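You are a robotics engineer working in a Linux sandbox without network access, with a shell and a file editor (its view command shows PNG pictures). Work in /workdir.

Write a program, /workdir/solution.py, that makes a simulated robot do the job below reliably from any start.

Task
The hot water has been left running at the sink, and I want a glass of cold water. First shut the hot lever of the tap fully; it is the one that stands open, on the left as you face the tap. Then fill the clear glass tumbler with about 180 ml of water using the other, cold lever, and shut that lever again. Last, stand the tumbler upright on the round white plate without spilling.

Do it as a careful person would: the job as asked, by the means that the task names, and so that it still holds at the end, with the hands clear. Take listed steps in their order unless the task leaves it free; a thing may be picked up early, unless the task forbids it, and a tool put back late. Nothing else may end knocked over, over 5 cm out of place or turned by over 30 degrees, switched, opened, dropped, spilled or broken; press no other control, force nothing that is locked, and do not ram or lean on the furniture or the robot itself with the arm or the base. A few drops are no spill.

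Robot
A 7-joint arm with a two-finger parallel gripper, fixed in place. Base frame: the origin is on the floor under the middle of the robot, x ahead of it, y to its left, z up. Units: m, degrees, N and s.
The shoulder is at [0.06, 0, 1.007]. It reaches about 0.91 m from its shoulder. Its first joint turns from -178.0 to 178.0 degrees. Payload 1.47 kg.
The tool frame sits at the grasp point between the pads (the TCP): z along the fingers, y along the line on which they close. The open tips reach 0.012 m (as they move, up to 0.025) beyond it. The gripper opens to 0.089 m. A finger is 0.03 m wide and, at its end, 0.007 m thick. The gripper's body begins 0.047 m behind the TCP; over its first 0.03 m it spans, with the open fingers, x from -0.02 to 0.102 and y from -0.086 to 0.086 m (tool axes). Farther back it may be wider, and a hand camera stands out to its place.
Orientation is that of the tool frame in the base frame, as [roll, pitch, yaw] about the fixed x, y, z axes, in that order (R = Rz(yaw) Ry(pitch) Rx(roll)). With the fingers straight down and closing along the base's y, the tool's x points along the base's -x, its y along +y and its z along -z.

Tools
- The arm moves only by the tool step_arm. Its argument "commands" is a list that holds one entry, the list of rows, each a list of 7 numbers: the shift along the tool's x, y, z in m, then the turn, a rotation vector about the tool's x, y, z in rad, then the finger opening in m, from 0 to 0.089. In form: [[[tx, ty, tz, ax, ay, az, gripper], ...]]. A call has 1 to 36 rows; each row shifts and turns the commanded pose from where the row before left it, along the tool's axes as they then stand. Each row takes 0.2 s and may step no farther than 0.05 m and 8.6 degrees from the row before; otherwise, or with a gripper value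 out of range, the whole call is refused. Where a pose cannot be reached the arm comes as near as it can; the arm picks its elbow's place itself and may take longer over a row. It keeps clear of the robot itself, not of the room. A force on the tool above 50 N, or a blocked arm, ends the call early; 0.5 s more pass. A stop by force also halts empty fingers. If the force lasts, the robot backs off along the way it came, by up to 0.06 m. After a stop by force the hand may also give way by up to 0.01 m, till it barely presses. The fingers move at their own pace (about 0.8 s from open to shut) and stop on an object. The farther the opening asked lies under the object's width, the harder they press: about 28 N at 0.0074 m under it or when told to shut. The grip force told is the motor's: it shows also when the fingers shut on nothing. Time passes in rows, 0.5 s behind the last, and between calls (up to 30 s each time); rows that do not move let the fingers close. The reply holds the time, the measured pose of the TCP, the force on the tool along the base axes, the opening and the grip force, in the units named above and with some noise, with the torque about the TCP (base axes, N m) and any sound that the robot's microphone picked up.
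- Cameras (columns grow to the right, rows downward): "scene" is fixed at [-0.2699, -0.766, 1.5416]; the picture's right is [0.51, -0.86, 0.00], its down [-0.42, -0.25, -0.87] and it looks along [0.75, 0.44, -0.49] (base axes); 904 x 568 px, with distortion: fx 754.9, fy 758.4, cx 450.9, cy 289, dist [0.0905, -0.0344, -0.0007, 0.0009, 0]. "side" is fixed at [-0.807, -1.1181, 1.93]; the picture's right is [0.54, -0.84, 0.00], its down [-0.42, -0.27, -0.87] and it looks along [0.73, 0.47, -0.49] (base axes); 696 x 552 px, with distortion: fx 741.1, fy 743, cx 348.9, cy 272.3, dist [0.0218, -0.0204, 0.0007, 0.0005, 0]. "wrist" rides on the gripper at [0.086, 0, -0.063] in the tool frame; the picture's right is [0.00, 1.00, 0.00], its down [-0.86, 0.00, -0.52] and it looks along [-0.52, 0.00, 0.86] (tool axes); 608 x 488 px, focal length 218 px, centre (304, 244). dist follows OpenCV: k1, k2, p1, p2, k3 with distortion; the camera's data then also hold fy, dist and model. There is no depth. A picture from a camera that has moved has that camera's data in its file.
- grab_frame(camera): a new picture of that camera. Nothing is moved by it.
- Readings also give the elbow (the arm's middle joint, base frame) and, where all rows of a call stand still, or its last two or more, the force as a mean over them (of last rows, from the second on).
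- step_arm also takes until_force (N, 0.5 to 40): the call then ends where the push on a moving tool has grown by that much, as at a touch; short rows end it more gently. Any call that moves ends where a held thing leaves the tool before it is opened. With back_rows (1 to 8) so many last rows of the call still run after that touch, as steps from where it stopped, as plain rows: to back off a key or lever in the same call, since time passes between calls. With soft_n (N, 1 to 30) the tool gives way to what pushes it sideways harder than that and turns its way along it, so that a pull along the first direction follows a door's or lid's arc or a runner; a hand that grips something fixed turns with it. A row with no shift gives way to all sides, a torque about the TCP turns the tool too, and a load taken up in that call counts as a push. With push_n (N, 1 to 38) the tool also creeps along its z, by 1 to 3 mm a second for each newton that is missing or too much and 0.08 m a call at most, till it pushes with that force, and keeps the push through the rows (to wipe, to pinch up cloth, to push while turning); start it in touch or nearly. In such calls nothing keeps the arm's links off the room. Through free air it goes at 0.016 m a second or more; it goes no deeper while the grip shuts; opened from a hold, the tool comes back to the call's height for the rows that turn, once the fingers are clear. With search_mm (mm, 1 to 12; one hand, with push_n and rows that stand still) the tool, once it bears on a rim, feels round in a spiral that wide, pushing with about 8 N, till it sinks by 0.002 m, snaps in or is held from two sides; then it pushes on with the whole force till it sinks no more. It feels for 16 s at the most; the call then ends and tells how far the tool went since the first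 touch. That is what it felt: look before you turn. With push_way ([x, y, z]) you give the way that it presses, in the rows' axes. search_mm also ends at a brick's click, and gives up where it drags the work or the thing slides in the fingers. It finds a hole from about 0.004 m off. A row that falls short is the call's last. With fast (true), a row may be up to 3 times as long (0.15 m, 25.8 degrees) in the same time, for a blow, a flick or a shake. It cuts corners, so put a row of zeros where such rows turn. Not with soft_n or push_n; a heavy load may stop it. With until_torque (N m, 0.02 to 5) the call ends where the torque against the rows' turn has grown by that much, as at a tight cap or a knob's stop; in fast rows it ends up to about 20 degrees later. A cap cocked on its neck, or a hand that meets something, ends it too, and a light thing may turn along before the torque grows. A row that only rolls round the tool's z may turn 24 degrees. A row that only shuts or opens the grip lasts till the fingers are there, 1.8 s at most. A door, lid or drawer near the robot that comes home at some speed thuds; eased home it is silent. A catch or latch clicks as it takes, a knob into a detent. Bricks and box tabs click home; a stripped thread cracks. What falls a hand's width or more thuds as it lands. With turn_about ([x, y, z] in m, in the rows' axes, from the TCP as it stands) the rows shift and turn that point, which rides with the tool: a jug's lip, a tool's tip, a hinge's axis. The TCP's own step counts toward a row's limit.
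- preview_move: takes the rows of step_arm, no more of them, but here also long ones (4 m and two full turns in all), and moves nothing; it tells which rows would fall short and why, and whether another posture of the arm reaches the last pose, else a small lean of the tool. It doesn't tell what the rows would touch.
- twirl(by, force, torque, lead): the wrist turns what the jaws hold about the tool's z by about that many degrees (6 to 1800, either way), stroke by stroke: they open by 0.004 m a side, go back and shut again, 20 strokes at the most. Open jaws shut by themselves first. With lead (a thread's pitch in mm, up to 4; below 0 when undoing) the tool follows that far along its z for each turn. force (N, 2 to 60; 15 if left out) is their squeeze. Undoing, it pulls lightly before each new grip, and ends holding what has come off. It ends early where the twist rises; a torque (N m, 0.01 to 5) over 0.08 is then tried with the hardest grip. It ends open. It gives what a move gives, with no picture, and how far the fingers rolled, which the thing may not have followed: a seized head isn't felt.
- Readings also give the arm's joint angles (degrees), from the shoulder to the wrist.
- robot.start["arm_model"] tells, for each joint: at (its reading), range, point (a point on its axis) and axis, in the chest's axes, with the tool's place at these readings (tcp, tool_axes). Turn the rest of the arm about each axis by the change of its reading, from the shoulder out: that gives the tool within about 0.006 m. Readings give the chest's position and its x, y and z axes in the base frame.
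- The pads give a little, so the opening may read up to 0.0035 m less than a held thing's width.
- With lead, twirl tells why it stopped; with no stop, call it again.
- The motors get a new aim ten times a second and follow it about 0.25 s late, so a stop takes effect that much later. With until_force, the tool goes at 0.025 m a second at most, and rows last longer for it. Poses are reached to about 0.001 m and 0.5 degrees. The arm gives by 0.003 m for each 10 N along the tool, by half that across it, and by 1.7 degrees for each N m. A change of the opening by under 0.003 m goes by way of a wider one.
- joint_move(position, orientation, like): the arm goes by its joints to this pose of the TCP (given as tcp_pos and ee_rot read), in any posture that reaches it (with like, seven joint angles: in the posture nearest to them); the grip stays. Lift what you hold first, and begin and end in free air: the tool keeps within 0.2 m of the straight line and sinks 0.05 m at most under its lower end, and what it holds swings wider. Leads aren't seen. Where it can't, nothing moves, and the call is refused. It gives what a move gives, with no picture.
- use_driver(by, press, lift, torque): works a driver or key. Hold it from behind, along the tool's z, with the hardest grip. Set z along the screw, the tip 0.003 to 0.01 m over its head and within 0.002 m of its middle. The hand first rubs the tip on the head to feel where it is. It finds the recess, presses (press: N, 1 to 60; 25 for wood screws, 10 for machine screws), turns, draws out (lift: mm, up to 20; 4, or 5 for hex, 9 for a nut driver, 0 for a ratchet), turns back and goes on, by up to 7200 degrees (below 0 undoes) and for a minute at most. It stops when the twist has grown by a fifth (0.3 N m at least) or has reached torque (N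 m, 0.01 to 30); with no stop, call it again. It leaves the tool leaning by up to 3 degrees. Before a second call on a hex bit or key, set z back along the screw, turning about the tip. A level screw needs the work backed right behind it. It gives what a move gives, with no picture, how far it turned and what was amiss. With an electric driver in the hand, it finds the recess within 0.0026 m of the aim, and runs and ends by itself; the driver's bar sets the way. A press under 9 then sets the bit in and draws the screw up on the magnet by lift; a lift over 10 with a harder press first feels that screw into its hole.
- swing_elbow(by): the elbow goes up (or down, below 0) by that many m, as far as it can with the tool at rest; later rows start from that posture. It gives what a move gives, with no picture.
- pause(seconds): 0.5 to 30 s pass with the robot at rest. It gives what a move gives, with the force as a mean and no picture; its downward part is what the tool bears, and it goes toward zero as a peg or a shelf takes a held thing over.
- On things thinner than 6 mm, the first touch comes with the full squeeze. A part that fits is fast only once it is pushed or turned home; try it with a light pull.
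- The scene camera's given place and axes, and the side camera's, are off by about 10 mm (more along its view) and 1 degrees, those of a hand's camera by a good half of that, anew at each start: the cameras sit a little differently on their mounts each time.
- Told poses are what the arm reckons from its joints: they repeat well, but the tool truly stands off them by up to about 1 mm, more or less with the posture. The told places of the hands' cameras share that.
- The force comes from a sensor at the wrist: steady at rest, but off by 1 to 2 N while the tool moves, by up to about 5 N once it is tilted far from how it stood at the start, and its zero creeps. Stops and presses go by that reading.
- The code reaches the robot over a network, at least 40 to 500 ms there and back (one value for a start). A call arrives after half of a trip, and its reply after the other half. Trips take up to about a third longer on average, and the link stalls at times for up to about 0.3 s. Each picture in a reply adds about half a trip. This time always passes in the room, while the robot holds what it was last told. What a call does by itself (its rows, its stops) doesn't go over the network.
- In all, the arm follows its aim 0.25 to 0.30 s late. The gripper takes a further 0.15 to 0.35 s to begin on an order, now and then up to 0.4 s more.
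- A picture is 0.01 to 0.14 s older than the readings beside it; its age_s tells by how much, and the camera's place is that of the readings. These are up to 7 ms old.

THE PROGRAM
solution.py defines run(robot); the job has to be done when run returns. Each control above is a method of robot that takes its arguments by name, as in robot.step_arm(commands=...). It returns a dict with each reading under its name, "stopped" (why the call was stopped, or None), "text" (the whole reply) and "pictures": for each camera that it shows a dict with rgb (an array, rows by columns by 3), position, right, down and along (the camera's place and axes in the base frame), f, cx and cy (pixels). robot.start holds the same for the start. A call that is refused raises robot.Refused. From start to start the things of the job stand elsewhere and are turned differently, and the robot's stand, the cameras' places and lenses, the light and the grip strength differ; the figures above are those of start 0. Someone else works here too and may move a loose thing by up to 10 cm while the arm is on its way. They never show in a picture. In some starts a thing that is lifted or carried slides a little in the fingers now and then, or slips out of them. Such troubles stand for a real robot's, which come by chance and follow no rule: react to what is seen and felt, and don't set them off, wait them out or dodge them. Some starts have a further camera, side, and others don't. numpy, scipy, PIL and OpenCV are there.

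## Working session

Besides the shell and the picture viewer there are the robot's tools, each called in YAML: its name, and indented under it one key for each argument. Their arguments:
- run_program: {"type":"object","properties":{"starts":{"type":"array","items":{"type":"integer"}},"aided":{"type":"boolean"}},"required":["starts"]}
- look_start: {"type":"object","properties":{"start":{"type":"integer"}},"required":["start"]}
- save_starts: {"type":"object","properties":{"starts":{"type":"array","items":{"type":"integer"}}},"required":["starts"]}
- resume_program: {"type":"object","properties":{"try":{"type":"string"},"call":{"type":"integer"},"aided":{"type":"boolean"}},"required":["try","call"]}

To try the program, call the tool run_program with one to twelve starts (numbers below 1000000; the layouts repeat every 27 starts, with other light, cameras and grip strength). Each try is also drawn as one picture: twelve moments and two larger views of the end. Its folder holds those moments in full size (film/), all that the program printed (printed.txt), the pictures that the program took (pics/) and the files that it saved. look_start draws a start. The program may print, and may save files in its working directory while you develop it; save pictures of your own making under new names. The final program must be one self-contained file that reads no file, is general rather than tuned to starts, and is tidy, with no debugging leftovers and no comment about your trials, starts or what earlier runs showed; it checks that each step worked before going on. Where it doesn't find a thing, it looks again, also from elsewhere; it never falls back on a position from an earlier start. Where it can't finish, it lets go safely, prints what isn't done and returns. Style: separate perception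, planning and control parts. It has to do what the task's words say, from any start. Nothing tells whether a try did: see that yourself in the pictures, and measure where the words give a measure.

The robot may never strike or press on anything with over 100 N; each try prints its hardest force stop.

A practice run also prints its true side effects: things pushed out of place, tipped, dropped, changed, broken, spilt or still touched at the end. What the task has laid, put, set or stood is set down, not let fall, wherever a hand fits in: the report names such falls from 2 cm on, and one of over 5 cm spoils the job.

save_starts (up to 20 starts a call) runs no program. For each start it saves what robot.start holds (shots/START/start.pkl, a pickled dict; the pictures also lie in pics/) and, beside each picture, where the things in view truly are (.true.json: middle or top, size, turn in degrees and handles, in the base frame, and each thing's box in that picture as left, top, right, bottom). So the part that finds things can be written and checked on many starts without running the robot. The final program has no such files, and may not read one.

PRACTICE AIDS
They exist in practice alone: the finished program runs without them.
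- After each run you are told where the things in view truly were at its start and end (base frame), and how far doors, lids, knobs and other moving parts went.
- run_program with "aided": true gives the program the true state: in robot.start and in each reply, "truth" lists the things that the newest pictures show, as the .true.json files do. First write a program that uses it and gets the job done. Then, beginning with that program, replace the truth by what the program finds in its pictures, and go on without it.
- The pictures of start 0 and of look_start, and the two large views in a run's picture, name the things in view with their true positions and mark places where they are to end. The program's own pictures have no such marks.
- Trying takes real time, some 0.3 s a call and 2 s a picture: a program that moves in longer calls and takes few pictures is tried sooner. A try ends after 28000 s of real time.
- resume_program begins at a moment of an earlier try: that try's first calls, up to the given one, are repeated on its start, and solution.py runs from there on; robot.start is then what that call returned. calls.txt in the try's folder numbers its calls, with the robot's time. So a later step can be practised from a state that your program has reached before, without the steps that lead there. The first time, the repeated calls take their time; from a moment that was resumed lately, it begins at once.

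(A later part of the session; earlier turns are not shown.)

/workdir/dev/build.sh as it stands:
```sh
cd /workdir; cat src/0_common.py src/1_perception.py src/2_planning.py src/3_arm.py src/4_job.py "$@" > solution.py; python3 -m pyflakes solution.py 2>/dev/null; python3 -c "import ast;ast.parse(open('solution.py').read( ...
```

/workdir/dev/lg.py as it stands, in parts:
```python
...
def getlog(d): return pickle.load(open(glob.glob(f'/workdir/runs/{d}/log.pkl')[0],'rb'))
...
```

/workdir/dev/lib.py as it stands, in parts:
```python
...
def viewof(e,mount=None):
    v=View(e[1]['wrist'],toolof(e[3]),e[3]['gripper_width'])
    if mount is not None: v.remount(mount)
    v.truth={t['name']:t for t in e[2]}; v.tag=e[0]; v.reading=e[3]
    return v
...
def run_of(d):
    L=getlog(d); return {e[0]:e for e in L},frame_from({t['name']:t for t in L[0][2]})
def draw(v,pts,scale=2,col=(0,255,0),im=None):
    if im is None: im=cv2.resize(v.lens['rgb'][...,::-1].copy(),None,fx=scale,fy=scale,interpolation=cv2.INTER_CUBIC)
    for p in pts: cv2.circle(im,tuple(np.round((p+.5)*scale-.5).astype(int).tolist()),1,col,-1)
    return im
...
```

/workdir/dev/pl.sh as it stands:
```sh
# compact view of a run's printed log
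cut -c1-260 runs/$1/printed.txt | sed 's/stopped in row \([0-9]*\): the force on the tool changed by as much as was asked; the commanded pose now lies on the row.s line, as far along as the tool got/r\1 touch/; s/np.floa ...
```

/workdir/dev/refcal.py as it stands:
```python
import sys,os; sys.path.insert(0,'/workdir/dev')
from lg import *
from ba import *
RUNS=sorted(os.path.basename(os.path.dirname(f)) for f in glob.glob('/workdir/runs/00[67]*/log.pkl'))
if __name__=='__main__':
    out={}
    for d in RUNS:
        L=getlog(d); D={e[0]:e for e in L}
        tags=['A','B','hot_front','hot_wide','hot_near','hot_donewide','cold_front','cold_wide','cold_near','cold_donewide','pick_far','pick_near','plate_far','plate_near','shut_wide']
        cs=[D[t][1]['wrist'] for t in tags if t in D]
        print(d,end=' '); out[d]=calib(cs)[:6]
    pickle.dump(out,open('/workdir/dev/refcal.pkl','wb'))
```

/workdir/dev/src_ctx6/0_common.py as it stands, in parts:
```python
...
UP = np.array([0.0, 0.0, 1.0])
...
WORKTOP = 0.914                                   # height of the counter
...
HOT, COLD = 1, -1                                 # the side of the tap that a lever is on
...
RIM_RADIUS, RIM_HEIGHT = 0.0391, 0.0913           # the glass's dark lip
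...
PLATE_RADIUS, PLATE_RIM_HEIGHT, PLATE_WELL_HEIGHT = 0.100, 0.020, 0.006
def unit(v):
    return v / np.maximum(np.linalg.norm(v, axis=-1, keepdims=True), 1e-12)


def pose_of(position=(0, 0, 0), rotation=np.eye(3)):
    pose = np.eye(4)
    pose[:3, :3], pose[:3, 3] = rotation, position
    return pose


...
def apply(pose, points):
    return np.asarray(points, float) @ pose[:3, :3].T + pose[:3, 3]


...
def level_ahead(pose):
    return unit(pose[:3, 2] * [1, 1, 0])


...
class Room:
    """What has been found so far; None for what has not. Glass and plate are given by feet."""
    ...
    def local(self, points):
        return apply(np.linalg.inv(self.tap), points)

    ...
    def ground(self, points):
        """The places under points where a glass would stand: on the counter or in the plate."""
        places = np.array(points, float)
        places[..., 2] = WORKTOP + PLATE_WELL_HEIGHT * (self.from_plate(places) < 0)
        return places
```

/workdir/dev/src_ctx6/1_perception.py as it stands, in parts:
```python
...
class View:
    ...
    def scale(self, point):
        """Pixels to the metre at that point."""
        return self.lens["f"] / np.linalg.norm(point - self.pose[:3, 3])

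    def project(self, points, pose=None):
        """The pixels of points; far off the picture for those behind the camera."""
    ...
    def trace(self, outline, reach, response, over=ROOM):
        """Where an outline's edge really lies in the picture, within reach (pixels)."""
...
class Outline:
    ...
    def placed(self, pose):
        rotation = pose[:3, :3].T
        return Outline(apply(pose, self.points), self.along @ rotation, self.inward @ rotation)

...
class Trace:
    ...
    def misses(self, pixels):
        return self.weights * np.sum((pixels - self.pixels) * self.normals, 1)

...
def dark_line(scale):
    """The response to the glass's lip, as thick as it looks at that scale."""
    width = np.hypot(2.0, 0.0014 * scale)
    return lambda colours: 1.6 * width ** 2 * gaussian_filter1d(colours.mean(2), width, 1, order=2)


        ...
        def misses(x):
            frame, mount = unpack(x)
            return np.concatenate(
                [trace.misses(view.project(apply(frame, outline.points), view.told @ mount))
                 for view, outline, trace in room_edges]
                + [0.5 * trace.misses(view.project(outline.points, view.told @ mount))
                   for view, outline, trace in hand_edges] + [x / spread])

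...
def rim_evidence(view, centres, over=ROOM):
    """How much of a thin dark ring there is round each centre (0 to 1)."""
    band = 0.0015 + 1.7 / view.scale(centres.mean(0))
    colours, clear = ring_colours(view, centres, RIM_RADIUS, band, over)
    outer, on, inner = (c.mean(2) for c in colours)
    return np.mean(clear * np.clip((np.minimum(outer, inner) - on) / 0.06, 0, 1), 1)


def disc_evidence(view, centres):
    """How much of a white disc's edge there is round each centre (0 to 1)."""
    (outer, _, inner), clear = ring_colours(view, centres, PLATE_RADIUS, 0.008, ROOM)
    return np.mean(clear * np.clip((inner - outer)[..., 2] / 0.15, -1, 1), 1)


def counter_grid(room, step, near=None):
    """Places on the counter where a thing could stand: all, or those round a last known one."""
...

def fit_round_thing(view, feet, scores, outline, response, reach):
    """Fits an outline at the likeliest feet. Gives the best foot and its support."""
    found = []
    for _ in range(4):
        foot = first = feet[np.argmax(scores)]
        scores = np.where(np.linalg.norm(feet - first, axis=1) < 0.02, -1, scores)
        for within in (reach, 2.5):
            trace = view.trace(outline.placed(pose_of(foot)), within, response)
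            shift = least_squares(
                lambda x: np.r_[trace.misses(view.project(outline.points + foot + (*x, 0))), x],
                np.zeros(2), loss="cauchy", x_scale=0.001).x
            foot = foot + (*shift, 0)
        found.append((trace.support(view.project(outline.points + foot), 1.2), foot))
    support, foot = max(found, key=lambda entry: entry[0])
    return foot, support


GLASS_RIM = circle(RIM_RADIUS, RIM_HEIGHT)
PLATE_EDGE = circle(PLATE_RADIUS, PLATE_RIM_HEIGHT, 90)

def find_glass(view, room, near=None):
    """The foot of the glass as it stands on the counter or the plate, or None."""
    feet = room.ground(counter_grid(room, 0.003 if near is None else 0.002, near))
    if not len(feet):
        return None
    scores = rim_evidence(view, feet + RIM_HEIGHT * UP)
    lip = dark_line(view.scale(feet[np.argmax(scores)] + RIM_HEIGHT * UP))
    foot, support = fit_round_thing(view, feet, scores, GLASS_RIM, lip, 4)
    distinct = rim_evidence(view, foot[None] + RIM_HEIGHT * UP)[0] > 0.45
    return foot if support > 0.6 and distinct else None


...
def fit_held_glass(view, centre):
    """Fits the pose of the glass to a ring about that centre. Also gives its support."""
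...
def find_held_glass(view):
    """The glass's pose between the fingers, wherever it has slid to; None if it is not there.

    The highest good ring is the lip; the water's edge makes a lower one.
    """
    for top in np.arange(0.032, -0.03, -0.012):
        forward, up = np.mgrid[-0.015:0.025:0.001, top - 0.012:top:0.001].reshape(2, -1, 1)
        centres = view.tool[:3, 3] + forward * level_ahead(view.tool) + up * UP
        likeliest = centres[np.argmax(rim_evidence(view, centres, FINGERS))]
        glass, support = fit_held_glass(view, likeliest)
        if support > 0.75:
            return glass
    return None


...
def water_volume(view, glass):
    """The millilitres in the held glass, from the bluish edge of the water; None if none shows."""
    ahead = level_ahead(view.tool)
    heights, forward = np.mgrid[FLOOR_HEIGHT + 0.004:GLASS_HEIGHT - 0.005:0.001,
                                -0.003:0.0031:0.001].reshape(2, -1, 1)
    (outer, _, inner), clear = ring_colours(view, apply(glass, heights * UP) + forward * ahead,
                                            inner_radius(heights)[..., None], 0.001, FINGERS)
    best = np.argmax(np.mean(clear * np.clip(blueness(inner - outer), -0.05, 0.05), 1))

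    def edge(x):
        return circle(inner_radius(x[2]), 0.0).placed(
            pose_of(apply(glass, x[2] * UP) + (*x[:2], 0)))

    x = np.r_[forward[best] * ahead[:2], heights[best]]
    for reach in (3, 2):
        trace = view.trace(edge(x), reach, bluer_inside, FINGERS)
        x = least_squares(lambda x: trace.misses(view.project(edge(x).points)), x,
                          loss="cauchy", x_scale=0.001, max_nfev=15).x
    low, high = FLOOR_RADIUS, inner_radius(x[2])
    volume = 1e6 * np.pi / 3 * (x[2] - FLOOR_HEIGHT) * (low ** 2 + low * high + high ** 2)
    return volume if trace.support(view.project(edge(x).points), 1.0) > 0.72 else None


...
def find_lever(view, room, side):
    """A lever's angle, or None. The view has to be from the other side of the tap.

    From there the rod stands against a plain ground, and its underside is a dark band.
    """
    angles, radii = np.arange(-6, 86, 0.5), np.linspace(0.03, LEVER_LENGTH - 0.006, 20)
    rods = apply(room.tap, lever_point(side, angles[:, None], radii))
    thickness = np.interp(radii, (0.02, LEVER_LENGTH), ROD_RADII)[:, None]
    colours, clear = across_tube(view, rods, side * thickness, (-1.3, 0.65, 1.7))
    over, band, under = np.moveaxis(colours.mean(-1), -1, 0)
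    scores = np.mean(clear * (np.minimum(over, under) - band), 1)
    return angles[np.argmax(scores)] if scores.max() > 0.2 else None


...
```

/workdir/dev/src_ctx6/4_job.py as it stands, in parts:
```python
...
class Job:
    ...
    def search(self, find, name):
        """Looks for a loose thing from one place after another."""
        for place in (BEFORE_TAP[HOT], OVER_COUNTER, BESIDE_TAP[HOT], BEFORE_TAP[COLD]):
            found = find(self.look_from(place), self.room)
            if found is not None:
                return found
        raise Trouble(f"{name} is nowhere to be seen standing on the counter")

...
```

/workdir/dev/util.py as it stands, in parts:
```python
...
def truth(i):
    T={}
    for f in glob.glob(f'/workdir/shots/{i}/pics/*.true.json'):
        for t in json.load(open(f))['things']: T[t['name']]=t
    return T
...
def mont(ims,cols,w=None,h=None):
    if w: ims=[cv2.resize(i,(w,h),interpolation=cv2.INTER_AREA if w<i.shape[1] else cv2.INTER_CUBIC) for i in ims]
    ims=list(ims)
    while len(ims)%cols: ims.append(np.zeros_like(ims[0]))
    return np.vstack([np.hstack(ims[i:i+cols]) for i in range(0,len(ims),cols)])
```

```bash
cd /workdir && for r in 108 112 116; do echo == $r; sh dev/pl.sh 014_start$r | grep -v "^[0-9]*_close_in\|^[0-9]*_survey" | cut -c1-150; done
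```

```text
== 108
 find_sink (([ 0.43 , -0.684]), -43.5, 1.27)
 reach ((0.02, -8), 0.36, False)
 find_sink (([ 0.43 , -0.684]), -43.5, 1.46)
 fit_sink (([ 0.425 , -0.6919]), -44.68, ([0.0015, 0.005 , 0.0045]), 0.95)
 reach ((-0.02, -8), 0.66, False)
 reach ((0.0, -8), 0.12, False)
 reach ((0.02, -8), 0.66, False)
 fit_sink (([ 0.423 , -0.6917]), -44.93, ([0.002 , 0.0054, 0.0042]), 0.95)
 find_swivel 0.0
 find_lever 60.0
 find_lever 0.5
 find_glass [ 0.4812 -0.1412 0.914 ]
 reach ((10, 42, -10), 2.39, False)
 stopped 57.1 r15 touch [-1.1, 0.0, -1.6] [-20 37 -46 88 46 23 -32]
 stopped 58.9 r5 touch [-1.3, 1.2, -0.4] [-20 37 -46 88 45 24 -32]
 press_home (([-0.0153, 0.0729, 1.02 ]), 0.0133)
 reach ((0.0, -8), 0.91, False)
5_read_lever 74.2 [ 48 -23 -142 88 53 51 -88] 
 find_lever 0.0
 reach ((20, 34, 12), 0.91, False)
 jump (True, ([ 66, 33, -133, 107, 32, 84, -34]), ([ 65, 34, -132, 106, 33, 85, -35]))
 reach ((0.02, 8), 1.28, True)
6_read_lever 105.2 [ 71 57 -119 137 76 24 -32] 
 find_lever 21.0
 reach (((86.40902053860451), 15), 1.4, False)
 find_glass [ 0.4812 -0.1418 0.914 ]
 find_glass [ 0.4815 -0.1417 0.914 ]
10_check_hold 130.8 [ 88 8 -137 138 78 81 -132] check_hold (0.0011, 0.0784, 0.6)
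11_check_hold 137.2 [ 84 16 -146 147 86 78 -131] check_hold (0.0007, 0.0784, 0.5)
12_check_hold 143.7 [ 80 21 -150 151 94 70 -128] check_hold (0.0007, 0.0784, 0.3)
13_check_hold 150.1 [ 78 21 -152 151 105 57 -128] check_hold (0.0006, 0.0784, 0.9)
14_check_hold 156.4 [ 74 15 -148 146 121 40 -132] check_hold (0.0007, 0.0784, 0.9)
15_check_hold 160.9 [ 70 10 -144 140 132 31 -138] check_hold (0.0007, 0.0784, 0.9)
 dip 3.0
16_check_hold 167.4 [ 72 10 -146 140 133 31 -139] check_hold (0.0006, 0.0784, 0.6)
 water_volume 44.8167005767022
 dip 7.04
17_check_hold 176.6 [ 69 10 -143 140 133 31 -139] check_hold (0.0006, 0.0784, 0.6)
 water_volume 145.07364505341505
 dip 2.12
18_check_hold 182.1 [ 71 10 -145 140 133 31 -139] check_hold (0.0005, 0.0784, 0.6)
 water_volume 179.58426778438738
19_check_hold 183.8 [ 71 10 -145 140 133 31 -139] check_hold (0.0006, 0.0784, 0.5)
20_check_hold 190.2 [ 76 20 -148 150 117 46 -129] check_hold (0.0003, 0.0784, 0.6)
21_check_hold 196.7 [ 80 27 -149 155 107 59 -126] check_hold (0.0009, 0.0784, 0.4)
22_check_hold 203.0 [ 86 28 -148 156 100 68 -126] check_hold (0.0008, 0.0784, 0.7)
23_check_hold 209.4 [ 90 25 -143 152 96 74 -127] check_hold (0.0006, 0.0784, 0.8)
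24_check_hold 213.9 [ 93 21 -140 149 94 76 -129] check_hold (0.0012, 0.0784, 0.8)
 stopped 217.2 r10 touch [-0.6, 0.2, -3.8] [ 92 19 -138 150 95 74 -131]
 lower -0.0011
25_see_it_stand 225.2 [ 86 30 -153 148 81 92 -122] 
 find_glass [ 0.4814 -0.1421 0.914 ]
 reach ((20, 34, 0), 2.42, False)
 stopped 245.6 r8 touch [-2.0, 1.9, -1.8] [ 86 -57 -141 50 18 48 -60]
 stopped 247.3 r5 touch [-3.5, 6.1, -0.5] [ 87 -57 -141 49 18 49 -59]
 press_home (([-0.0013, -0.0733, 1.0307]), 0.0129)
 reach ((0.02, 8), 1.09, False)
26_read_lever 265.1 [ 60 75 -120 136 89 44 -35] 
 find_lever 0.5
The glass holds about 180 ml.
 reach (((86.3043086391017), 45), 0.7, False)
 find_glass [ 0.4815 -0.1422 0.914 ]
 find_glass [ 0.4819 -0.1421 0.914 ]
30_check_hold 292.4 [ 83 8 -133 138 79 81 -132] check_hold (0.0007, 0.0768, 0.8)
31_check_hold 298.9 [ 90 -11 -129 124 77 61 -126] check_hold (0.0006, 0.0768, 0.9)
32_check_hold 305.5 [ 100 -26 -130 108 70 46 -117] check_hold (0.0002, 0.0768, 1.0)
33_check_hold 311.7 [ 114 -40 -135 89 61 37 -107] check_hold (0.0005, 0.0768, 1.1)
34_check_hold 316.4 [ 123 -47 -141 75 56 36 -100] check_hold (0.0003, 0.0768, 0.8)
 stopped 321.3 r18 touch [-0.2, 0.0, -2.2] [ 122 -50 -139 76 56 34 -102]
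 lower -0.0001
35_see_it_stand 329.3 [ 109 -36 -137 86 58 43 -100] 
 find_glass [ 0.7788 -0.305 0.92 ]
Done.
cpu 24.627305991 time 331.6
== 112
 find_sink (([ 0.784, -0.042]), 0.0, 1.66)
 reach ((-0.02, -8), 0.3, False)
 find_sink (([ 0.784, -0.042]), 0.0, 2.11)
 fit_sink (([ 0.7873, -0.0407]), 0.0, ([ 0.0021, -0.0063, 0.0038]), 0.95)
 reach ((-0.02, 8), 0.58, False)
 reach ((0.02, -8), 0.14, False)
 reach ((-0.02, -8), 0.33, False)
 fit_sink (([ 0.7875, -0.0404]), 0.05, ([ 0.0012, -0.0061, 0.0041]), 0.97)
 find_swivel 0.0
 find_lever 60.0
 find_lever 0.5
 find_glass [0.44 0.3898 0.914 ]
 reach ((30, 34, 12), 2.91, False)
 stopped 54.4 r18 touch [4.7, -1.9, 1.2] [-10 28 25 89 -77 46 84]
 stopped 56.3 r7 touch [-2.5, -2.7, 2.3] [ -9 28 25 88 -76 46 83]
 press_home (([-0.0041, 0.0741, 1.0296]), 0.0127)
 reach ((-0.02, 0), 0.52, False)
5_read_lever 71.4 [ 30 -33 -62 126 34 32 -77] 
 find_lever 1.0
 reach ((30, 34, 12), 0.8, False)
 jump (True, ([ 17, -13, 9, 104, -2, 75, 16]), ([ 16, -13, 10, 103, -2, 75, 16]))
 reach ((-0.02, 8), 1.38, True)
6_read_lever 99.5 [ -8 -29 40 132 -48 34 81] 
 find_lever 17.0
 reach (((90.68937635720566), 30), 1.47, False)
 find_glass [0.4394 0.3891 0.914 ]
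 find_glass [0.3645 0.3989 0.914 ]
 reach (((97.59970945067764), 30), 1.17, False)
 find_glass [0.3643 0.3987 0.914 ]
 find_glass [0.3645 0.3992 0.914 ]
12_check_hold 135.7 [ 68 -7 -34 139 90 55 -129] check_hold (0.0019, 0.0788, 1.9)
13_check_hold 141.4 [ 63 -20 -38 149 88 44 -130] check_hold (0.0016, 0.0788, 1.8)
14_check_hold 147.1 [ 54 -30 -40 155 85 37 -128] check_hold (0.0014, 0.0788, 1.2)
15_check_hold 152.8 [ 46 -35 -43 156 84 32 -128] check_hold (0.0015, 0.0788, 1.3)
16_check_hold 158.6 [ 40 -34 -48 154 86 28 -129] check_hold (0.0018, 0.0788, 0.8)
17_check_hold 164.2 [ 39 -30 -54 148 94 25 -134] check_hold (0.0014, 0.0788, 1.5)
18_check_hold 167.1 [ 39 -27 -56 146 97 25 -135] check_hold (0.0016, 0.0788, 1.0)
 dip 3.0
19_check_hold 172.8 [ 39 -28 -56 146 98 25 -137] check_hold (0.0017, 0.0788, 1.4)
 water_volume 49.25864602419966
 dip 6.14
20_check_hold 181.2 [ 39 -28 -56 147 98 24 -137] check_hold (0.0017, 0.0788, 1.2)
 water_volume 130.4219612524346
 dip 3.35
21_check_hold 187.3 [ 40 -29 -57 146 97 24 -137] check_hold (0.0018, 0.0788, 1.2)
 water_volume 177.95614353395015
22_check_hold 188.6 [ 40 -29 -57 146 97 24 -137] check_hold (0.0018, 0.0788, 1.2)
23_check_hold 194.3 [ 43 -32 -51 151 91 26 -132] check_hold (0.0018, 0.0788, 0.8)
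24_check_hold 200.1 [ 50 -29 -47 152 90 30 -131] check_hold (0.0014, 0.0788, 1.2)
25_check_hold 205.8 [ 58 -22 -46 148 90 37 -131] check_hold (0.0014, 0.0788, 1.0)
26_check_hold 211.5 [ 65 -11 -43 141 92 47 -130] check_hold (0.0015, 0.0788, 1.4)
27_check_hold 216.9 [ 67 2 -40 131 93 58 -129] check_hold (0.0016, 0.0788, 1.7)
 stopped 219.7 r10 touch [2.0, -2.2, -3.2] [ 67 4 -40 131 94 59 -130]
 lower -0.0012
28_see_it_stand 226.7 [ 59 -14 -40 134 74 59 -118] 
 find_glass [0.4395 0.3888 0.914 ]
 reach ((30, 34, 0), 1.02, False)
 stopped 246.5 r8 touch [1.3, 0.5, -0.1] [ 6 39 -38 77 85 63 -82]
 stopped 248.3 r6 touch [-0.8, 0.3, -0.2] [ 6 39 -38 77 85 63 -82]
 press_home (([ 0.008 , -0.0686, 1.0321]), 0.0148)
 reach ((0.02, -8), 0.64, False)
29_read_lever 264.6 [-36 -23 68 117 -45 50 89] 
 find_lever -0.5
The glass holds about 178 ml.
 reach (((105.64758348116456), 45), 0.7, False)
 find_glass [0.4395 0.3884 0.914 ]
 find_glass [0.4397 0.3884 0.914 ]
33_check_hold 290.9 [ 26 10 -4 120 79 72 -127] check_hold (0.0017, 0.0772, 3.4)
34_check_hold 296.7 [ 25 17 -4 109 83 66 -122] check_hold (0.0014, 0.0772, 2.8)
35_check_hold 302.4 [ 24 26 -4 95 87 59 -116] check_hold (0.0014, 0.0772, 2.1)
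36_check_hold 306.8 [ 26 35 -7 84 89 54 -111] check_hold (0.0015, 0.0772, 2.1)
 stopped 311.1 r18 touch [1.8, -2.5, -2.9] [ 26 36 -6 85 91 54 -114]
 lower -0.0018
37_see_it_stand 318.1 [ 20 24 -8 93 84 61 -110] 
 find_glass [0.6887 0.402 0.92 ]
Done.
cpu 30.793082805 time 319.9
== 116
 find_sink (([ 0.4 , -0.69]), -46.5, 1.28)
 jump (True, ([-103, -48, 32, 105, 32, 104, 69]), ([-99, -47, 31, 105, 30, 102, 72]))
 jump (True, ([-99, -52, 25, 115, 34, 88, 20]), ([-95, -50, 24, 116, 31, 86, 22]))
 jump (True, ([-95, -55, 18, 126, 35, 72, -30]), ([-90, -54, 17, 126, 32, 71, -28]))
 reach ((0.02, -8), 1.2, True)
 find_sink (([ 0.424, -0.69 ]), -45.0, 1.47)
 fit_sink (([ 0.4201, -0.6918]), -45.17, ([-0.0029, -0.0001, -0.0048]), 0.94)
 reach ((-0.02, 0), 1.08, False)
 reach ((0.02, -8), 0.13, False)
 reach ((0.02, -8), 0.24, False)
 fit_sink (([ 0.421 , -0.6921]), -45.14, ([-0.0019, 0.0009, -0.0048]), 0.96)
 find_swivel 1.0
 find_lever 60.5
 find_lever 0.5
 find_glass [ 0.4813 -0.1419 0.914 ]
 jump (True, ([-40, -19, -4, 109, 1, 75, -9]), ([-40, -19, -5, 109, 1, 75, -9]))
 reach ((10, 42, -10), 2.45, True)
 stopped 53.5 r15 touch [3.3, -0.5, 2.8] [-42 29 -18 92 10 16 -10]
 stopped 55.4 r6 touch [0.6, 2.9, 4.1] [-41 29 -18 91 10 17 -9]
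 press_home (([-0.0165, 0.0738, 1.019 ]), 0.0131)
 reach ((-0.02, -8), 0.39, False)
5_read_lever 70.2 [ 18 -50 -93 94 0 38 -59] 
 find_lever -0.5
 reach ((20, 34, 0), 1.18, False)
 reach ((0.0, 8), 0.78, False)
6_read_lever 102.7 [-52 -31 9 143 -51 14 62] 
 find_lever 21.5
 jump (True, ([-44, -26, -8, 123, 33, 82, -54]), ([-45, -26, -7, 123, 34, 82, -55]))
 jump (True, ([ -71, -32, 6, 138, 73, 88, -106]), ([ -73, -32, 8, 137, 74, 89, -106]))
 reach (((71.54487118807117), 30), 2.1, True)
 find_glass [ 0.481 -0.1422 0.914 ]
 find_glass [ 0.4814 -0.1421 0.914 ]
10_check_hold 128.2 [ -66 -17 21 149 91 68 -129] check_hold (0.0012, 0.0781, 0.2)
 stopped 131.5 r7 touch [2.2, -0.7, 1.3] [ -68 -19 17 151 91 67 -129]
11_check_hold 132.7 [ -68 -19 17 151 91 67 -129] check_hold (0.0143, 0.0788, 0.2)
 stopped 134.7 r4 touch [1.9, -1.1, 2.1] [ -68 -19 17 151 91 67 -129]
 lower -0.0014
 reach (((65.82588026845389), 30), 1.43, False)
 find_glass [ 0.5147 -0.1804 0.914 ]
 reach (((68.51247790244533), 30), 1.25, False)
 find_glass [ 0.5143 -0.1805 0.914 ]
 find_glass [ 0.5143 -0.1804 0.914 ]
16_check_hold 170.2 [ -62 -8 18 141 92 61 -129] check_hold (0.0019, 0.0771, 0.3)
17_check_hold 176.4 [ -70 -13 15 146 94 61 -129] check_hold (0.002, 0.0771, 0.2)
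18_check_hold 182.6 [ -74 -14 9 148 95 58 -129] check_hold (0.0019, 0.0771, 0.3)
19_check_hold 188.9 [ -78 -12 3 145 98 54 -130] check_hold (0.0017, 0.0768, 1.8)
20_check_hold 195.1 [ -80 -7 -1 140 102 48 -131] check_hold (0.0018, 0.0768, 2.1)
21_check_hold 200.0 [ -81 -3 -2 136 106 44 -132] check_hold (0.0015, 0.0768, 2.0)
 dip 3.0
22_check_hold 206.2 [ -80 -3 -3 136 106 44 -132] check_hold (0.0015, 0.0768, 1.9)
 water_volume 56.73521217499898
 dip 4.93
23_check_hold 214.4 [ -80 -3 -4 136 106 44 -132] check_hold (0.0015, 0.0768, 2.1)
 water_volume 141.44018068507165
 dip 2.18
24_check_hold 219.7 [ -79 -3 -5 136 106 44 -132] check_hold (0.0014, 0.0768, 2.0)
 water_volume 179.04954411045674
25_check_hold 221.5 [ -79 -3 -5 136 106 44 -132] check_hold (0.0014, 0.0768, 2.1)
26_check_hold 227.6 [ -76 -11 -4 144 98 51 -130] check_hold (0.0016, 0.0768, 2.1)
27_check_hold 233.8 [ -71 -17 -2 150 93 56 -129] check_hold (0.0016, 0.0768, 1.3)
28_check_hold 239.9 [ -68 -20 3 153 91 61 -129] check_hold (0.0018, 0.0768, 2.0)
29_check_hold 246.1 [ -61 -19 8 152 90 63 -129] check_hold (0.0019, 0.0768, 1.6)
30_check_hold 251.4 [ -56 -16 12 149 90 65 -129] check_hold (0.0019, 0.0768, 1.8)
 stopped 254.3 r9 touch [1.9, -1.0, -3.6] [ -55 -15 12 150 91 64 -131]
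 lower -0.0004
31_see_it_stand 262.1 [ -61 -27 0 148 74 78 -119] 
 find_glass [ 0.4791 -0.1437 0.914 ]
 jump (True, ([-121, -1, 11, 86, 37, 78, -67]), ([-112, -1, 2, 86, 37, 78, -67]))
 reach ((20, 34, 12), 1.62, False)
 stopped 281.9 r9 touch [3.0, -2.6, 1.6] [-81 54 10 47 47 54 -68]
 stopped 283.7 r5 touch [-0.2, 6.4, 3.1] [-81 54 10 46 46 54 -68]
 press_home (([ 0.0057, -0.0709, 1.0327]), 0.0123)
 reach ((-0.02, 0), 0.49, False)
32_read_lever 301.2 [-95 -55 54 145 42 18 1] 
 find_lever 0.5
The glass holds about 179 ml.
 reach (((86.22397914356053), 45), 0.66, False)
 find_glass [ 0.4795 -0.1437 0.914 ]
 find_glass [ 0.4796 -0.1434 0.914 ]
36_check_hold 328.1 [ -57 -6 9 139 76 77 -131] check_hold (0.0017, 0.0788, 0.5)
37_check_hold 334.4 [ -52 7 12 125 82 66 -128] check_hold (0.0018, 0.0788, 0.6)
38_check_hold 340.9 [ -51 18 18 108 81 56 -120] check_hold (0.0017, 0.0788, 0.2)
39_check_hold 347.1 [ -44 33 18 88 77 48 -111] check_hold (0.0017, 0.0788, 0.7)
40_check_hold 351.1 [ -40 40 17 78 75 45 -107] check_hold (0.0017, 0.0788, 0.7)
 stopped 355.8 r18 touch [2.5, -0.6, -1.7] [ -40 42 18 78 76 44 -110]
 lower -0.0016
41_see_it_stand 363.5 [ -48 28 16 88 75 53 -106] 
 find_glass [ 0.7901 -0.2388 0.92 ]
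Done.
cpu 32.846485263 time 365.8
```

```bash
cd /workdir && cat > dev/t_near.py <<'E'
from lib import *
def ctx(d,tag):
    L,tap=run_of(d); e=L[tag]; mount,rv=e[4]; room=Room(**rv); return viewof(e,mount),room
if __name__=='__main__':
    ims=[]
    for tag in ('9_close_in','30_close_in','33_close_in','39_close_in','42_close_in','45_close_in'):
        v,room=ctx('014_start118',tag); near=np.r_[v.truth['tumbler']['centre'][:2],WORKTOP]
        feet=room.ground(counter_grid(room,0.002,near)); sc=rim_evidence(v,feet+RIM_HEIGHT*UP)
        lip=dark_line(v.scale(feet[np.argmax(sc)]+RIM_HEIGHT*UP)); foot,sup=fit_round_thing(v,feet,sc,GLASS_RIM,lip,4)
        tr=v.trace(GLASS_RIM.placed(pose_of(foot)),2.5,lip)
        print(tag,'grid',feet[np.argmax(sc)]-near,sc.max(),'fit',foot-near,'sup',sup,'ev',rim_evidence(v,foot[None]+RIM_HEIGHT*UP),'inview',tr.in_view,'scale',v.scale(foot+RIM_HEIGHT*UP))
        px=v.project(GLASS_RIM.points+foot); im=draw(v,px,3); c=(px.mean(0)*3).astype(int); ims.append(im[max(c[1]-260,0):max(c[1]-260,0)+520,c[0]-300:c[0]+300])
    cv2.imwrite('/workdir/v/p.png',mont(ims,3,600,520))
E
cd dev && python3 t_near.py
```

```text
9_close_in grid [0.002 0.002 0.   ] 0.71441334 fit [0.0012 0.0003 0.    ] sup 0.6944444444444444 ev [0.75] inview 1.0 scale 1854.6695878005658
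30_close_in grid [ 0.002 -0.     0.   ] 0.6666667 fit [0.0016 0.0004 0.    ] sup 0.5555555555555556 ev [0.6667] inview 1.0 scale 1841.9401774242772
33_close_in grid [ 0.002 -0.     0.   ] 0.6388889 fit [0.0016 0.0008 0.    ] sup 0.5555555555555556 ev [0.6667] inview 1.0 scale 1847.8649726521205
39_close_in grid [ 0.002 -0.     0.   ] 0.6666667 fit [0.0015 0.0005 0.    ] sup 0.5694444444444444 ev [0.6389] inview 1.0 scale 1858.5756556893193
42_close_in grid [ 0.002 -0.     0.   ] 0.6666667 fit [0.0016 0.0005 0.    ] sup 0.5694444444444444 ev [0.6667] inview 1.0 scale 1840.9687671548725
45_close_in grid [0.002 0.004 0.   ] 0.6666667 fit [0.0017 0.0011 0.    ] sup 0.667297889174887 ev [0.6407] inview 1.0 scale 1843.2913951635335
```

View /workdir/v/p.png

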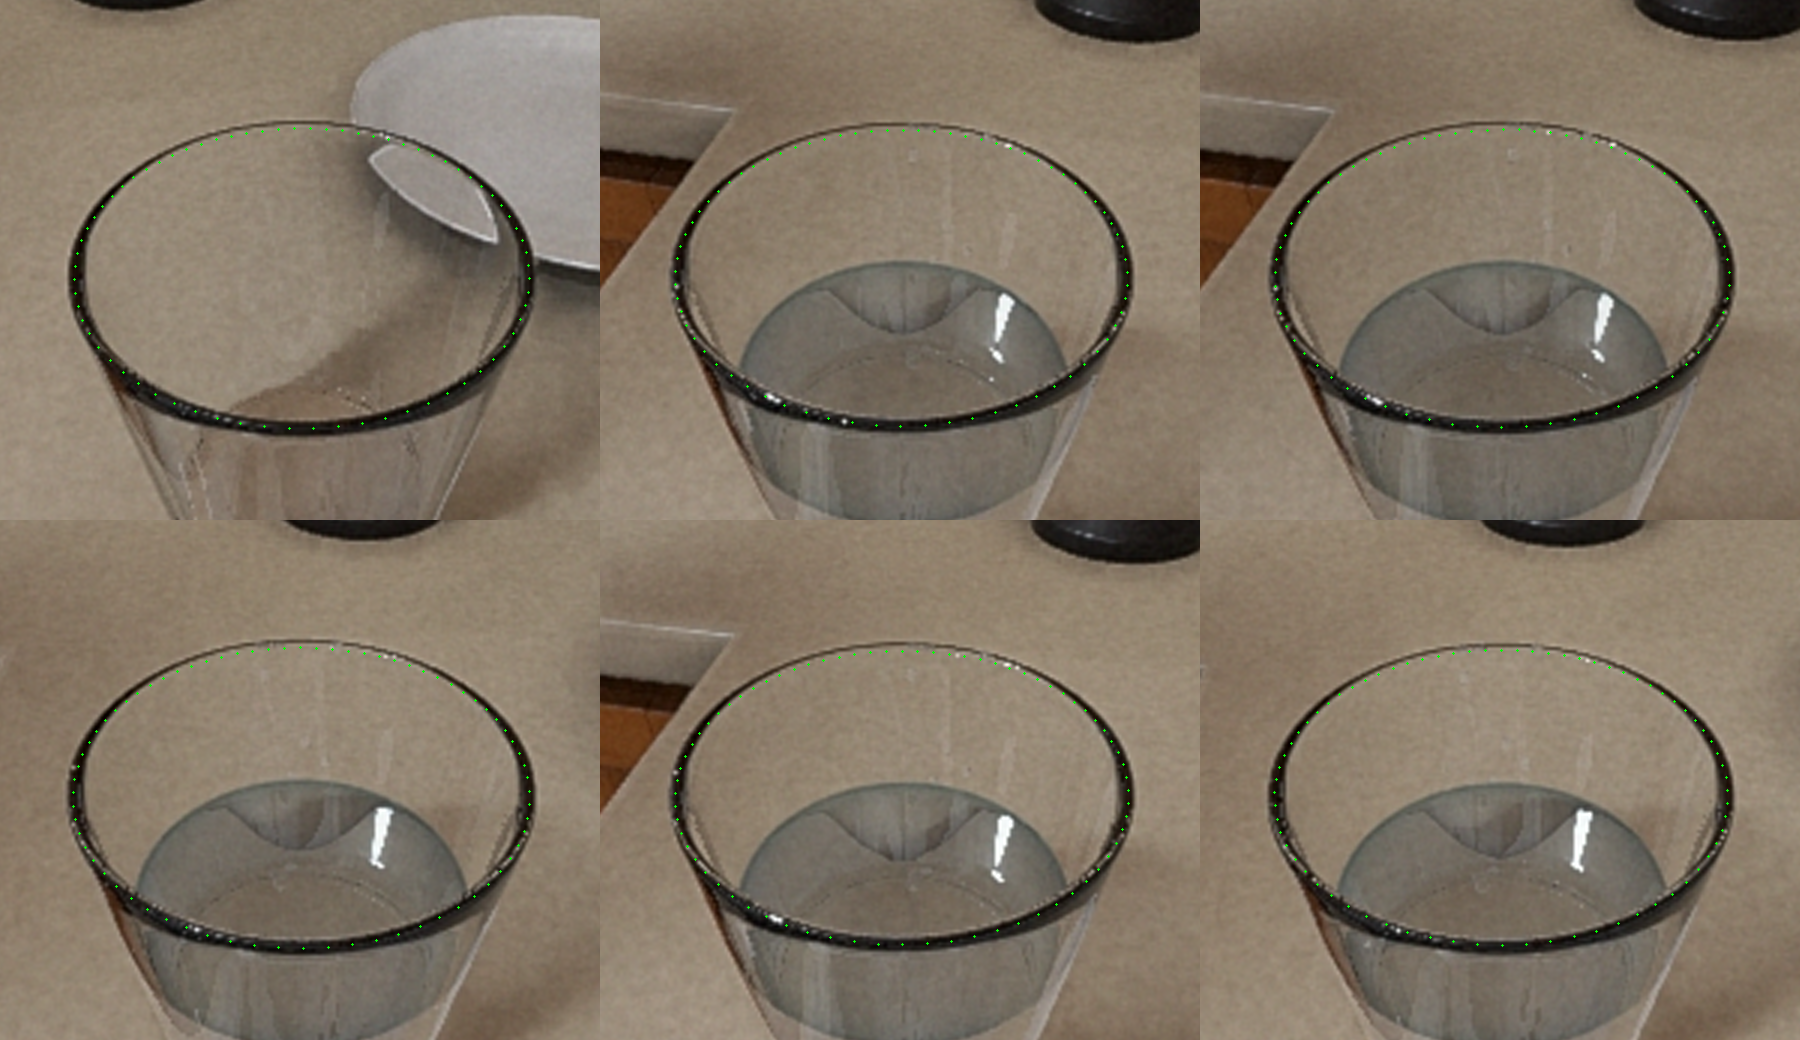

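```bash
cd /workdir && python3 - <<'E'
p='src/1_perception.py'; s=open(p).read()
old=s[s.index('def fit_round_thing'):s.index('GLASS_RIM = circle')]
new='''def fit_round_thing(view, feet, scores, outline, response, reach):
    """Fits an outline at the likeliest feet. Gives the best foot and its support."""
    found = []
    for _ in range(4):
        foot = first = feet[np.argmax(scores)]
        scores = np.where(np.linalg.norm(feet - first, axis=1) < 0.02, -1, scores)
        grain = max(1.0, 0.001 * view.scale(foot + outline.points.mean(0)))   # a pixel or 1 mm
        for within in (reach, 2.5):
            trace = view.trace(outline.placed(pose_of(foot)), within * grain, response)
            shift = least_squares(
                lambda x: np.r_[trace.misses(view.project(outline.points + foot + (*x, 0))), x],
                np.zeros(2), loss="cauchy", f_scale=grain, x_scale=0.001).x
            foot = foot + (*shift, 0)
        found.append((trace.support(view.project(outline.points + foot), 1.4 * grain), foot))
    support, foot = max(found, key=lambda entry: entry[0])
    return foot, support


'''
s=s.replace(old,new); open(p,'w').write(s)
E
cat > dev/t_marg.py <<'E'
from lib import *
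import os
rng=np.random.default_rng(0); ERR=float(sys.argv[1]); runs=sys.argv[2:] or [os.path.basename(os.path.dirname(p)) for p in sorted(glob.glob('/workdir/runs/01[1-9]*/log.pkl'))]
def glass_scores(v,room,near):
    feet=room.ground(counter_grid(room,0.003 if near is None else 0.002,near))
    if not len(feet): return np.zeros(3),0,0
    sc=rim_evidence(v,feet+RIM_HEIGHT*UP); lip=dark_line(v.scale(feet[np.argmax(sc)]+RIM_HEIGHT*UP)); foot,sup=fit_round_thing(v,feet,sc,GLASS_RIM,lip,4)
    return foot,sup,rim_evidence(v,foot[None]+RIM_HEIGHT*UP)[0]
for d in runs:
    L,tap=run_of(d); pos=[];neg=[];held=[]
    for tag,e in L.items():
        if not any(k in tag for k in ('close_in','see_it','search','check_hold')) or 'sink' in tag: continue
        mount,rv=e[4]; room=Room(**rv); v=viewof(e,mount@pose_of(ERR*unit(rng.normal(size=3))))
        if 'tumbler' not in v.truth: continue
        t=room.ground(np.array(v.truth['tumbler']['centre'])); dist=np.linalg.norm((t-v.tool[:3,3])[:2])
        if 'check_hold' in tag or dist<.02:
            g=find_held_glass(v); held.append(0 if g is None else fit_held_glass(v,apply(g,RIM_HEIGHT*UP))[1]); continue
        f,s,ev=glass_scores(v,room,t); pos.append((s,ev,np.linalg.norm(f-t)*1e3))
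        for _ in range(2):
            a=rng.uniform(0,6.3); f,s,ev=glass_scores(v,room,t+.21*np.array([np.cos(a),np.sin(a),0]))
            if np.linalg.norm(f-t)>.02: neg.append((s,ev))
    pos=np.array(pos); neg=np.array(neg)
    print(d,'true: sup',np.sort(pos[:,0])[:3].round(2),'ev',np.sort(pos[:,1])[:3].round(2),'err',pos[:,2].max().round(1),'| false: sup',neg[:,0].max().round(2),'ev',neg[:,1].max().round(2),'| held',np.sort(held)[:3].round(2),flush=True)
E
cd dev; export OMP_NUM_THREADS=1 OPENBLAS_NUM_THREADS=1; (python3 t_marg.py 0.002 > /tmp/a.txt 2>&1 &); python3 t_marg.py 0; sleep 8; echo; cat /tmp/a.txt
```

```text
011_start43 true: sup [1. 1. 1.] ev [0.88 0.99 1.  ] err 0.7 | false: sup 0.63 ev 0.37 | held [0.89 0.9  0.9 ]
011_start45 true: sup [0.97 0.99 1.  ] ev [0.87 0.94 0.98] err 1.4 | false: sup 0.45 ev 0.28 | held [0.87 0.89 0.89]
013_start107 true: sup [0.96 0.96 0.99] ev [0.8  0.82 0.83] err 0.7 | false: sup 0.5 ev 0.25 | held [0.86 0.88 0.89]
013_start2 true: sup [0.97 0.98 0.99] ev [0.86 0.94 0.95] err 1.3 | false: sup 0.43 ev 0.28 | held [0.88 0.88 0.88]
014_start108 true: sup [0.99 1.   1.  ] ev [0.85 0.91 0.92] err 1.4 | false: sup 0.71 ev 0.44 | held [0.89 0.92 0.92]
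014_start112 true: sup [0.94 0.94 0.98] ev [0.75 0.82 0.87] err 1.7 | false: sup 0.61 ev 0.45 | held [0.88 0.88 0.9 ]
014_start116 true: sup [1. 1. 1.] ev [0.97 0.97 1.  ] err 1.8 | false: sup 0.57 ev 0.35 | held [0.9  0.93 0.96]
014_start118 true: sup [0.97 0.97 0.98] ev [0.63 0.64 0.67] err 1.9 | false: sup 0.7 ev 0.48 | held [0.93 0.93 0.93]

011_start43 true: sup [0.86 0.98 1.  ] ev [0.56 0.78 0.81] err 2.8 | false: sup 0.65 ev 0.37 | held [0.   0.74 0.78]
011_start45 true: sup [0.97 0.99 1.  ] ev [0.77 0.87 0.94] err 2.8 | false: sup 0.44 ev 0.28 | held [0.8  0.83 0.87]
013_start107 true: sup [0.9  0.97 0.99] ev [0.61 0.73 0.82] err 2.7 | false: sup 0.5 ev 0.26 | held [0.   0.74 0.75]
013_start2 true: sup [0.88 0.96 0.98] ev [0.81 0.9  0.92] err 2.5 | false: sup 0.42 ev 0.3 | held [0.8  0.88 0.88]
014_start108 true: sup [0.98 1.   1.  ] ev [0.69 0.86 0.89] err 2.9 | false: sup 0.7 ev 0.4 | held [0.76 0.79 0.81]
014_start112 true: sup [0.86 0.86 0.88] ev [0.69 0.71 0.78] err 3.7 | false: sup 0.58 ev 0.42 | held [0.88 0.88 0.9 ]
014_start116 true: sup [0.92 0.92 1.  ] ev [0.78 0.84 0.89] err 2.2 | false: sup 0.61 ev 0.32 | held [0.   0.9  0.92]
014_start118 true: sup [0.6  0.93 0.97] ev [0.53 0.61 0.67] err 3.3 | false: sup 0.72 ev 0.49 | held [0.77 0.81 0.93]
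```

```bash
cd /workdir && python3 - <<'E'
p='src/1_perception.py'; s=open(p).read()
s=s.replace('''    distinct = rim_evidence(view, foot[None] + RIM_HEIGHT * UP)[0] > 0.45
    return foot if support > 0.6 and distinct else None''','''    distinct = rim_evidence(view, foot[None] + RIM_HEIGHT * UP)[0] > 0.45
    return foot if support > 0.78 and distinct else None''')
s=s.replace('''        forward, up = np.mgrid[-0.015:0.025:0.001, top - 0.012:top:0.001].reshape(2, -1, 1)
        centres = view.tool[:3, 3] + forward * level_ahead(view.tool) + up * UP
''','''        offsets = np.mgrid[-0.015:0.025:0.001, -0.003:0.0031:0.0015, top - 0.012:top:0.001]
        axes = level_ahead(view.tool), view.tool[:3, 1], UP
        centres = view.tool[:3, 3] + offsets.reshape(3, -1).T @ axes
''')
open(p,'w').write(s)
E
cat > dev/t_far.py <<'E'
from lib import *
import os
for d in [os.path.basename(os.path.dirname(p)) for p in sorted(glob.glob('/workdir/runs/01[1-9]*/log.pkl'))]:
    L,tap=run_of(d); last=list(L.values())[-1]; mount,rv=last[4]; room=Room(**rv); o=[]; room.plate=None
    T={t['name']:t for t in L['start'][2]}
    for tag,e in L.items():
        if not any(k in tag for k in ('survey','read_lever')): continue
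        v=viewof(e,mount); feet=counter_grid(room,.003); sc=rim_evidence(v,feet+RIM_HEIGHT*UP); lip=dark_line(v.scale(feet[np.argmax(sc)]+RIM_HEIGHT*UP)); foot,sup=fit_round_thing(v,feet,sc,GLASS_RIM,lip,4)
        ok='tumbler' in v.truth and np.linalg.norm((foot-v.truth['tumbler']['centre'])[:2])<.01
        feet=counter_grid(room,.005); f2,s2=fit_round_thing(v,feet,disc_evidence(v,feet+PLATE_RIM_HEIGHT*UP),PLATE_EDGE,whiter_inside,7); ok2='plate' in T and np.linalg.norm((f2-T['plate']['top'])[:2])<.01
        o.append('%s%.2f/%.2f %s%.2f'%('G' if ok else '-',sup,rim_evidence(v,foot[None]+RIM_HEIGHT*UP)[0],'P' if ok2 else '-',s2))
    print(d[4:],' | '.join(o),flush=True)
E
cd dev; export OMP_NUM_THREADS=1 OPENBLAS_NUM_THREADS=1; (python3 t_marg.py 0.002 > /tmp/a.txt 2>&1 &); python3 t_far.py; sleep 25; echo; cat /tmp/a.txt
```

```text
start43 G1.00/1.00 P1.00 | -0.52/0.34 P0.71 | -0.54/0.35 -0.29 | -0.49/0.22 -0.34 | -0.47/0.25 -0.33 | -0.46/0.31 P1.00 | -0.49/0.27 P1.00
start45 G1.00/1.00 P1.00 | -0.52/0.40 P1.00 | -0.50/0.37 -0.36 | -0.47/0.36 -0.33 | -0.58/0.27 P0.80 | -0.48/0.24 P1.00 | -0.54/0.31 P1.00 | -0.51/0.27 P1.00 | -0.49/0.31 P1.00 | -0.44/0.28 P1.00
start107 G1.00/1.00 P1.00 | -0.55/0.33 P0.81 | -0.48/0.27 -0.37 | -0.46/0.29 -0.41 | -0.39/0.22 -0.37 | -0.42/0.29 P0.93 | -0.55/0.24 P1.00
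start2 G1.00/1.00 P1.00 | -0.51/0.38 P0.55 | -0.60/0.31 -0.40 | -0.43/0.23 -0.43 | -0.42/0.21 -0.32 | -0.47/0.30 P1.00 | -0.51/0.40 P1.00
start108 G1.00/0.78 P1.00 | -0.54/0.21 P0.76 | -0.55/0.36 -0.33 | -0.51/0.26 -0.34 | -0.47/0.25 -0.40 | -0.41/0.25 P1.00 | -0.39/0.31 P1.00
start112 G1.00/1.00 P1.00 | -0.46/0.22 P1.00 | -0.54/0.35 -0.36 | -0.52/0.25 -0.33 | -0.45/0.26 -0.47 | -0.45/0.26 P1.00 | -0.48/0.30 P0.80
start116 G1.00/1.00 P1.00 | -0.51/0.20 P1.00 | -0.52/0.31 -0.37 | -0.44/0.36 -0.37 | -0.45/0.32 -0.45 | -0.47/0.23 P1.00 | -0.49/0.22 P1.00
start118 G1.00/1.00 P1.00 | -0.47/0.24 P0.61 | -0.54/0.33 -0.35 | -0.51/0.39 -0.37 | -0.42/0.25 -0.50 | -0.47/0.34 -0.35 | -0.50/0.36 -0.44

011_start43 true: sup [0.86 0.98 1.  ] ev [0.56 0.78 0.81] err 2.8 | false: sup 0.65 ev 0.37 | held [0.89 0.9  0.9 ]
011_start45 true: sup [0.97 0.99 1.  ] ev [0.77 0.87 0.94] err 2.8 | false: sup 0.44 ev 0.28 | held [0.87 0.89 0.89]
013_start107 true: sup [0.9  0.97 0.99] ev [0.61 0.73 0.82] err 2.7 | false: sup 0.5 ev 0.26 | held [0.85 0.86 0.89]
013_start2 true: sup [0.88 0.96 0.98] ev [0.81 0.9  0.92] err 2.5 | false: sup 0.42 ev 0.3 | held [0.88 0.88 0.88]
014_start108 true: sup [0.98 1.   1.  ] ev [0.69 0.86 0.89] err 2.9 | false: sup 0.7 ev 0.4 | held [0.89 0.91 0.92]
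014_start112 true: sup [0.86 0.86 0.88] ev [0.69 0.71 0.78] err 3.7 | false: sup 0.58 ev 0.42 | held [0.81 0.88 0.9 ]
014_start116 true: sup [0.92 0.92 1.  ] ev [0.78 0.84 0.89] err 2.2 | false: sup 0.61 ev 0.32 | held [0.9  0.92 0.96]
014_start118 true: sup [0.6  0.93 0.97] ev [0.53 0.61 0.67] err 3.3 | false: sup 0.72 ev 0.49 | held [0.93 0.93 0.93]
```

```bash
cd /workdir && cat > dev/t_marg2.py <<'E'
from lib import *
import os,re
src=open('/workdir/src/1_perception.py').read()
def variant(name,a,b):
    m=re.search(r'def %s\(.*?(?=\n\n\n|\Z)'%name,src,re.S).group(0); assert a in m,name; g=dict(globals()); exec(m.replace(a,b),g); return g[name]
lever=variant('find_lever','angles[np.argmax(scores)] if scores.max() > 0.2 else None','angles[np.argmax(scores)],scores.max()')
swivel=variant('find_swivel','angles[np.argmax(scores)] if scores.max() > 0.2 else None','angles[np.argmax(scores)],scores.max(),scores[np.abs(angles)>8].max()')
water=variant('water_volume','volume if trace.support(view.project(edge(x).points), 1.0) > 0.72 else None','volume,trace.support(view.project(edge(x).points), 1.0)')
for d in sys.argv[1:] or [os.path.basename(os.path.dirname(p)) for p in sorted(glob.glob('/workdir/runs/01[1-9]*/log.pkl'))]:
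    L,tap=run_of(d) if getlog(d)[0][2] else ({e[0]:e for e in getlog(d)},None); last=list(L.values())[-1]; mount,rv=last[4]; room=Room(**rv)
    S=[viewof(e,mount) for t,e in L.items() if 'survey' in t][-4:]; R=[viewof(e,mount) for t,e in L.items() if 'read_lever' in t]
    o=[lever(S[3],room,HOT),lever(S[1],room,COLD)]+[lever(v,room,HOT if room.local(v.tool[:3,3])[1]<0 else COLD) for v in R]
    print(d[4:],'lever',' '.join('%.1f:%.2f'%x for x in o),'swivel %.0f:%.2f/%.2f'%swivel(S,room))
    W=[]
    for t,e in L.items():
        if 'check_hold' in t:
            v=viewof(e,mount); g=find_held_glass(v)
            if g is not None: W.append('%.0f:%.2f'%water(v,g))
    print('     ',' '.join(W),flush=True)
E
cd dev; export OMP_NUM_THREADS=1 OPENBLAS_NUM_THREADS=1; python3 t_marg2.py
```

```text
start43 lever 59.0:0.39 -1.5:0.45 -1.5:0.47 18.5:0.36 -2.0:0.45 swivel 0:0.82/0.19
      300:0.15 309:0.30 46:0.21 303:0.30 315:0.59 313:0.50 57:0.93 136:0.97 176:0.94 166:0.95 165:0.94 166:0.81 164:0.99 164:0.97 164:0.97 164:0.95 165:0.95 165:0.99 165:0.97 164:0.95
start45 lever 60.0:0.44 0.5:0.73 2.0:0.80 8.0:0.66 12.0:0.50 15.0:0.40 18.0:0.38 1.0:0.78 swivel 0:0.58/0.26
      23:0.22 306:0.24 282:0.22 299:0.20 306:0.40 304:0.26 49:0.94 127:0.95 177:0.96 167:0.95 166:0.99 167:0.87 166:0.99 165:0.99 166:0.99 166:0.98 166:0.97 166:0.99 166:0.96 166:1.00 165:1.00
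start107 lever 60.0:0.45 0.5:0.66 -0.5:0.73 23.5:0.34 0.5:0.71 swivel 0:0.73/0.23
      306:0.28 305:0.35 303:0.41 296:0.28 300:0.30 295:0.22 61:0.96 141:0.96 177:0.89 167:0.90 166:0.96 165:0.92 166:0.95 165:1.00 165:0.96 165:0.97 165:0.99 164:0.98 165:0.99 165:0.99
start2 lever 60.5:0.50 0.0:0.81 1.0:0.90 25.0:0.44 -0.5:0.82 swivel 0:0.82/0.35
      310:0.36 313:0.46 307:0.41 306:0.48 309:0.51 63:0.98 139:0.98 180:0.97 168:0.96 167:1.00 168:0.95 168:0.97 168:0.97 168:0.97 168:1.00 169:1.00 168:1.00 167:1.00 168:1.00 168:1.00
start108 lever 60.0:0.48 0.5:0.70 0.0:0.75 21.0:0.39 0.5:0.69 swivel 0:0.73/0.18
      306:0.34 26:0.32 296:0.28 302:0.39 302:0.33 302:0.39 45:0.97 145:0.96 180:0.97 169:0.99 168:0.95 169:0.84 168:0.97 168:1.00 169:1.00 169:1.00 168:1.00 169:1.00 169:1.00 168:1.00
start112 lever 60.0:0.51 0.5:0.69 1.0:0.75 17.0:0.38 -0.5:0.72 swivel 0:0.59/0.22
      22:0.28 263:0.18 292:0.20 292:0.23 303:0.31 299:0.28 302:0.30 49:0.97 130:0.97 178:1.00 168:0.98 167:0.93 167:0.85 167:1.00 166:1.00 167:1.00 168:1.00 167:1.00 167:1.00 166:1.00
start116 lever 60.5:0.43 0.5:0.67 -0.5:0.70 21.5:0.41 0.5:0.71 swivel 1:0.77/0.18
      304:0.28 153:0.19 302:0.33 304:0.31 230:0.22 279:0.20 303:0.34 305:0.43 57:1.00 141:0.97 179:0.97 168:0.99 168:0.99 168:0.86 167:1.00 167:1.00 168:1.00 167:0.99 167:0.99 168:1.00 168:1.00 167:1.00
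start118 lever 60.0:0.50 2.0:0.68 -1.0:0.65 16.0:0.43 1.0:0.68 swivel 0:0.55/0.21
      285:0.16 23:0.27 199:0.16 300:0.29 288:0.33 295:0.38 33:0.99 108:0.99 147:0.98 179:0.99 168:0.98 168:0.93 168:0.85 168:0.96 167:1.00 167:1.00 167:1.00 167:1.00 167:0.99 167:0.97
```

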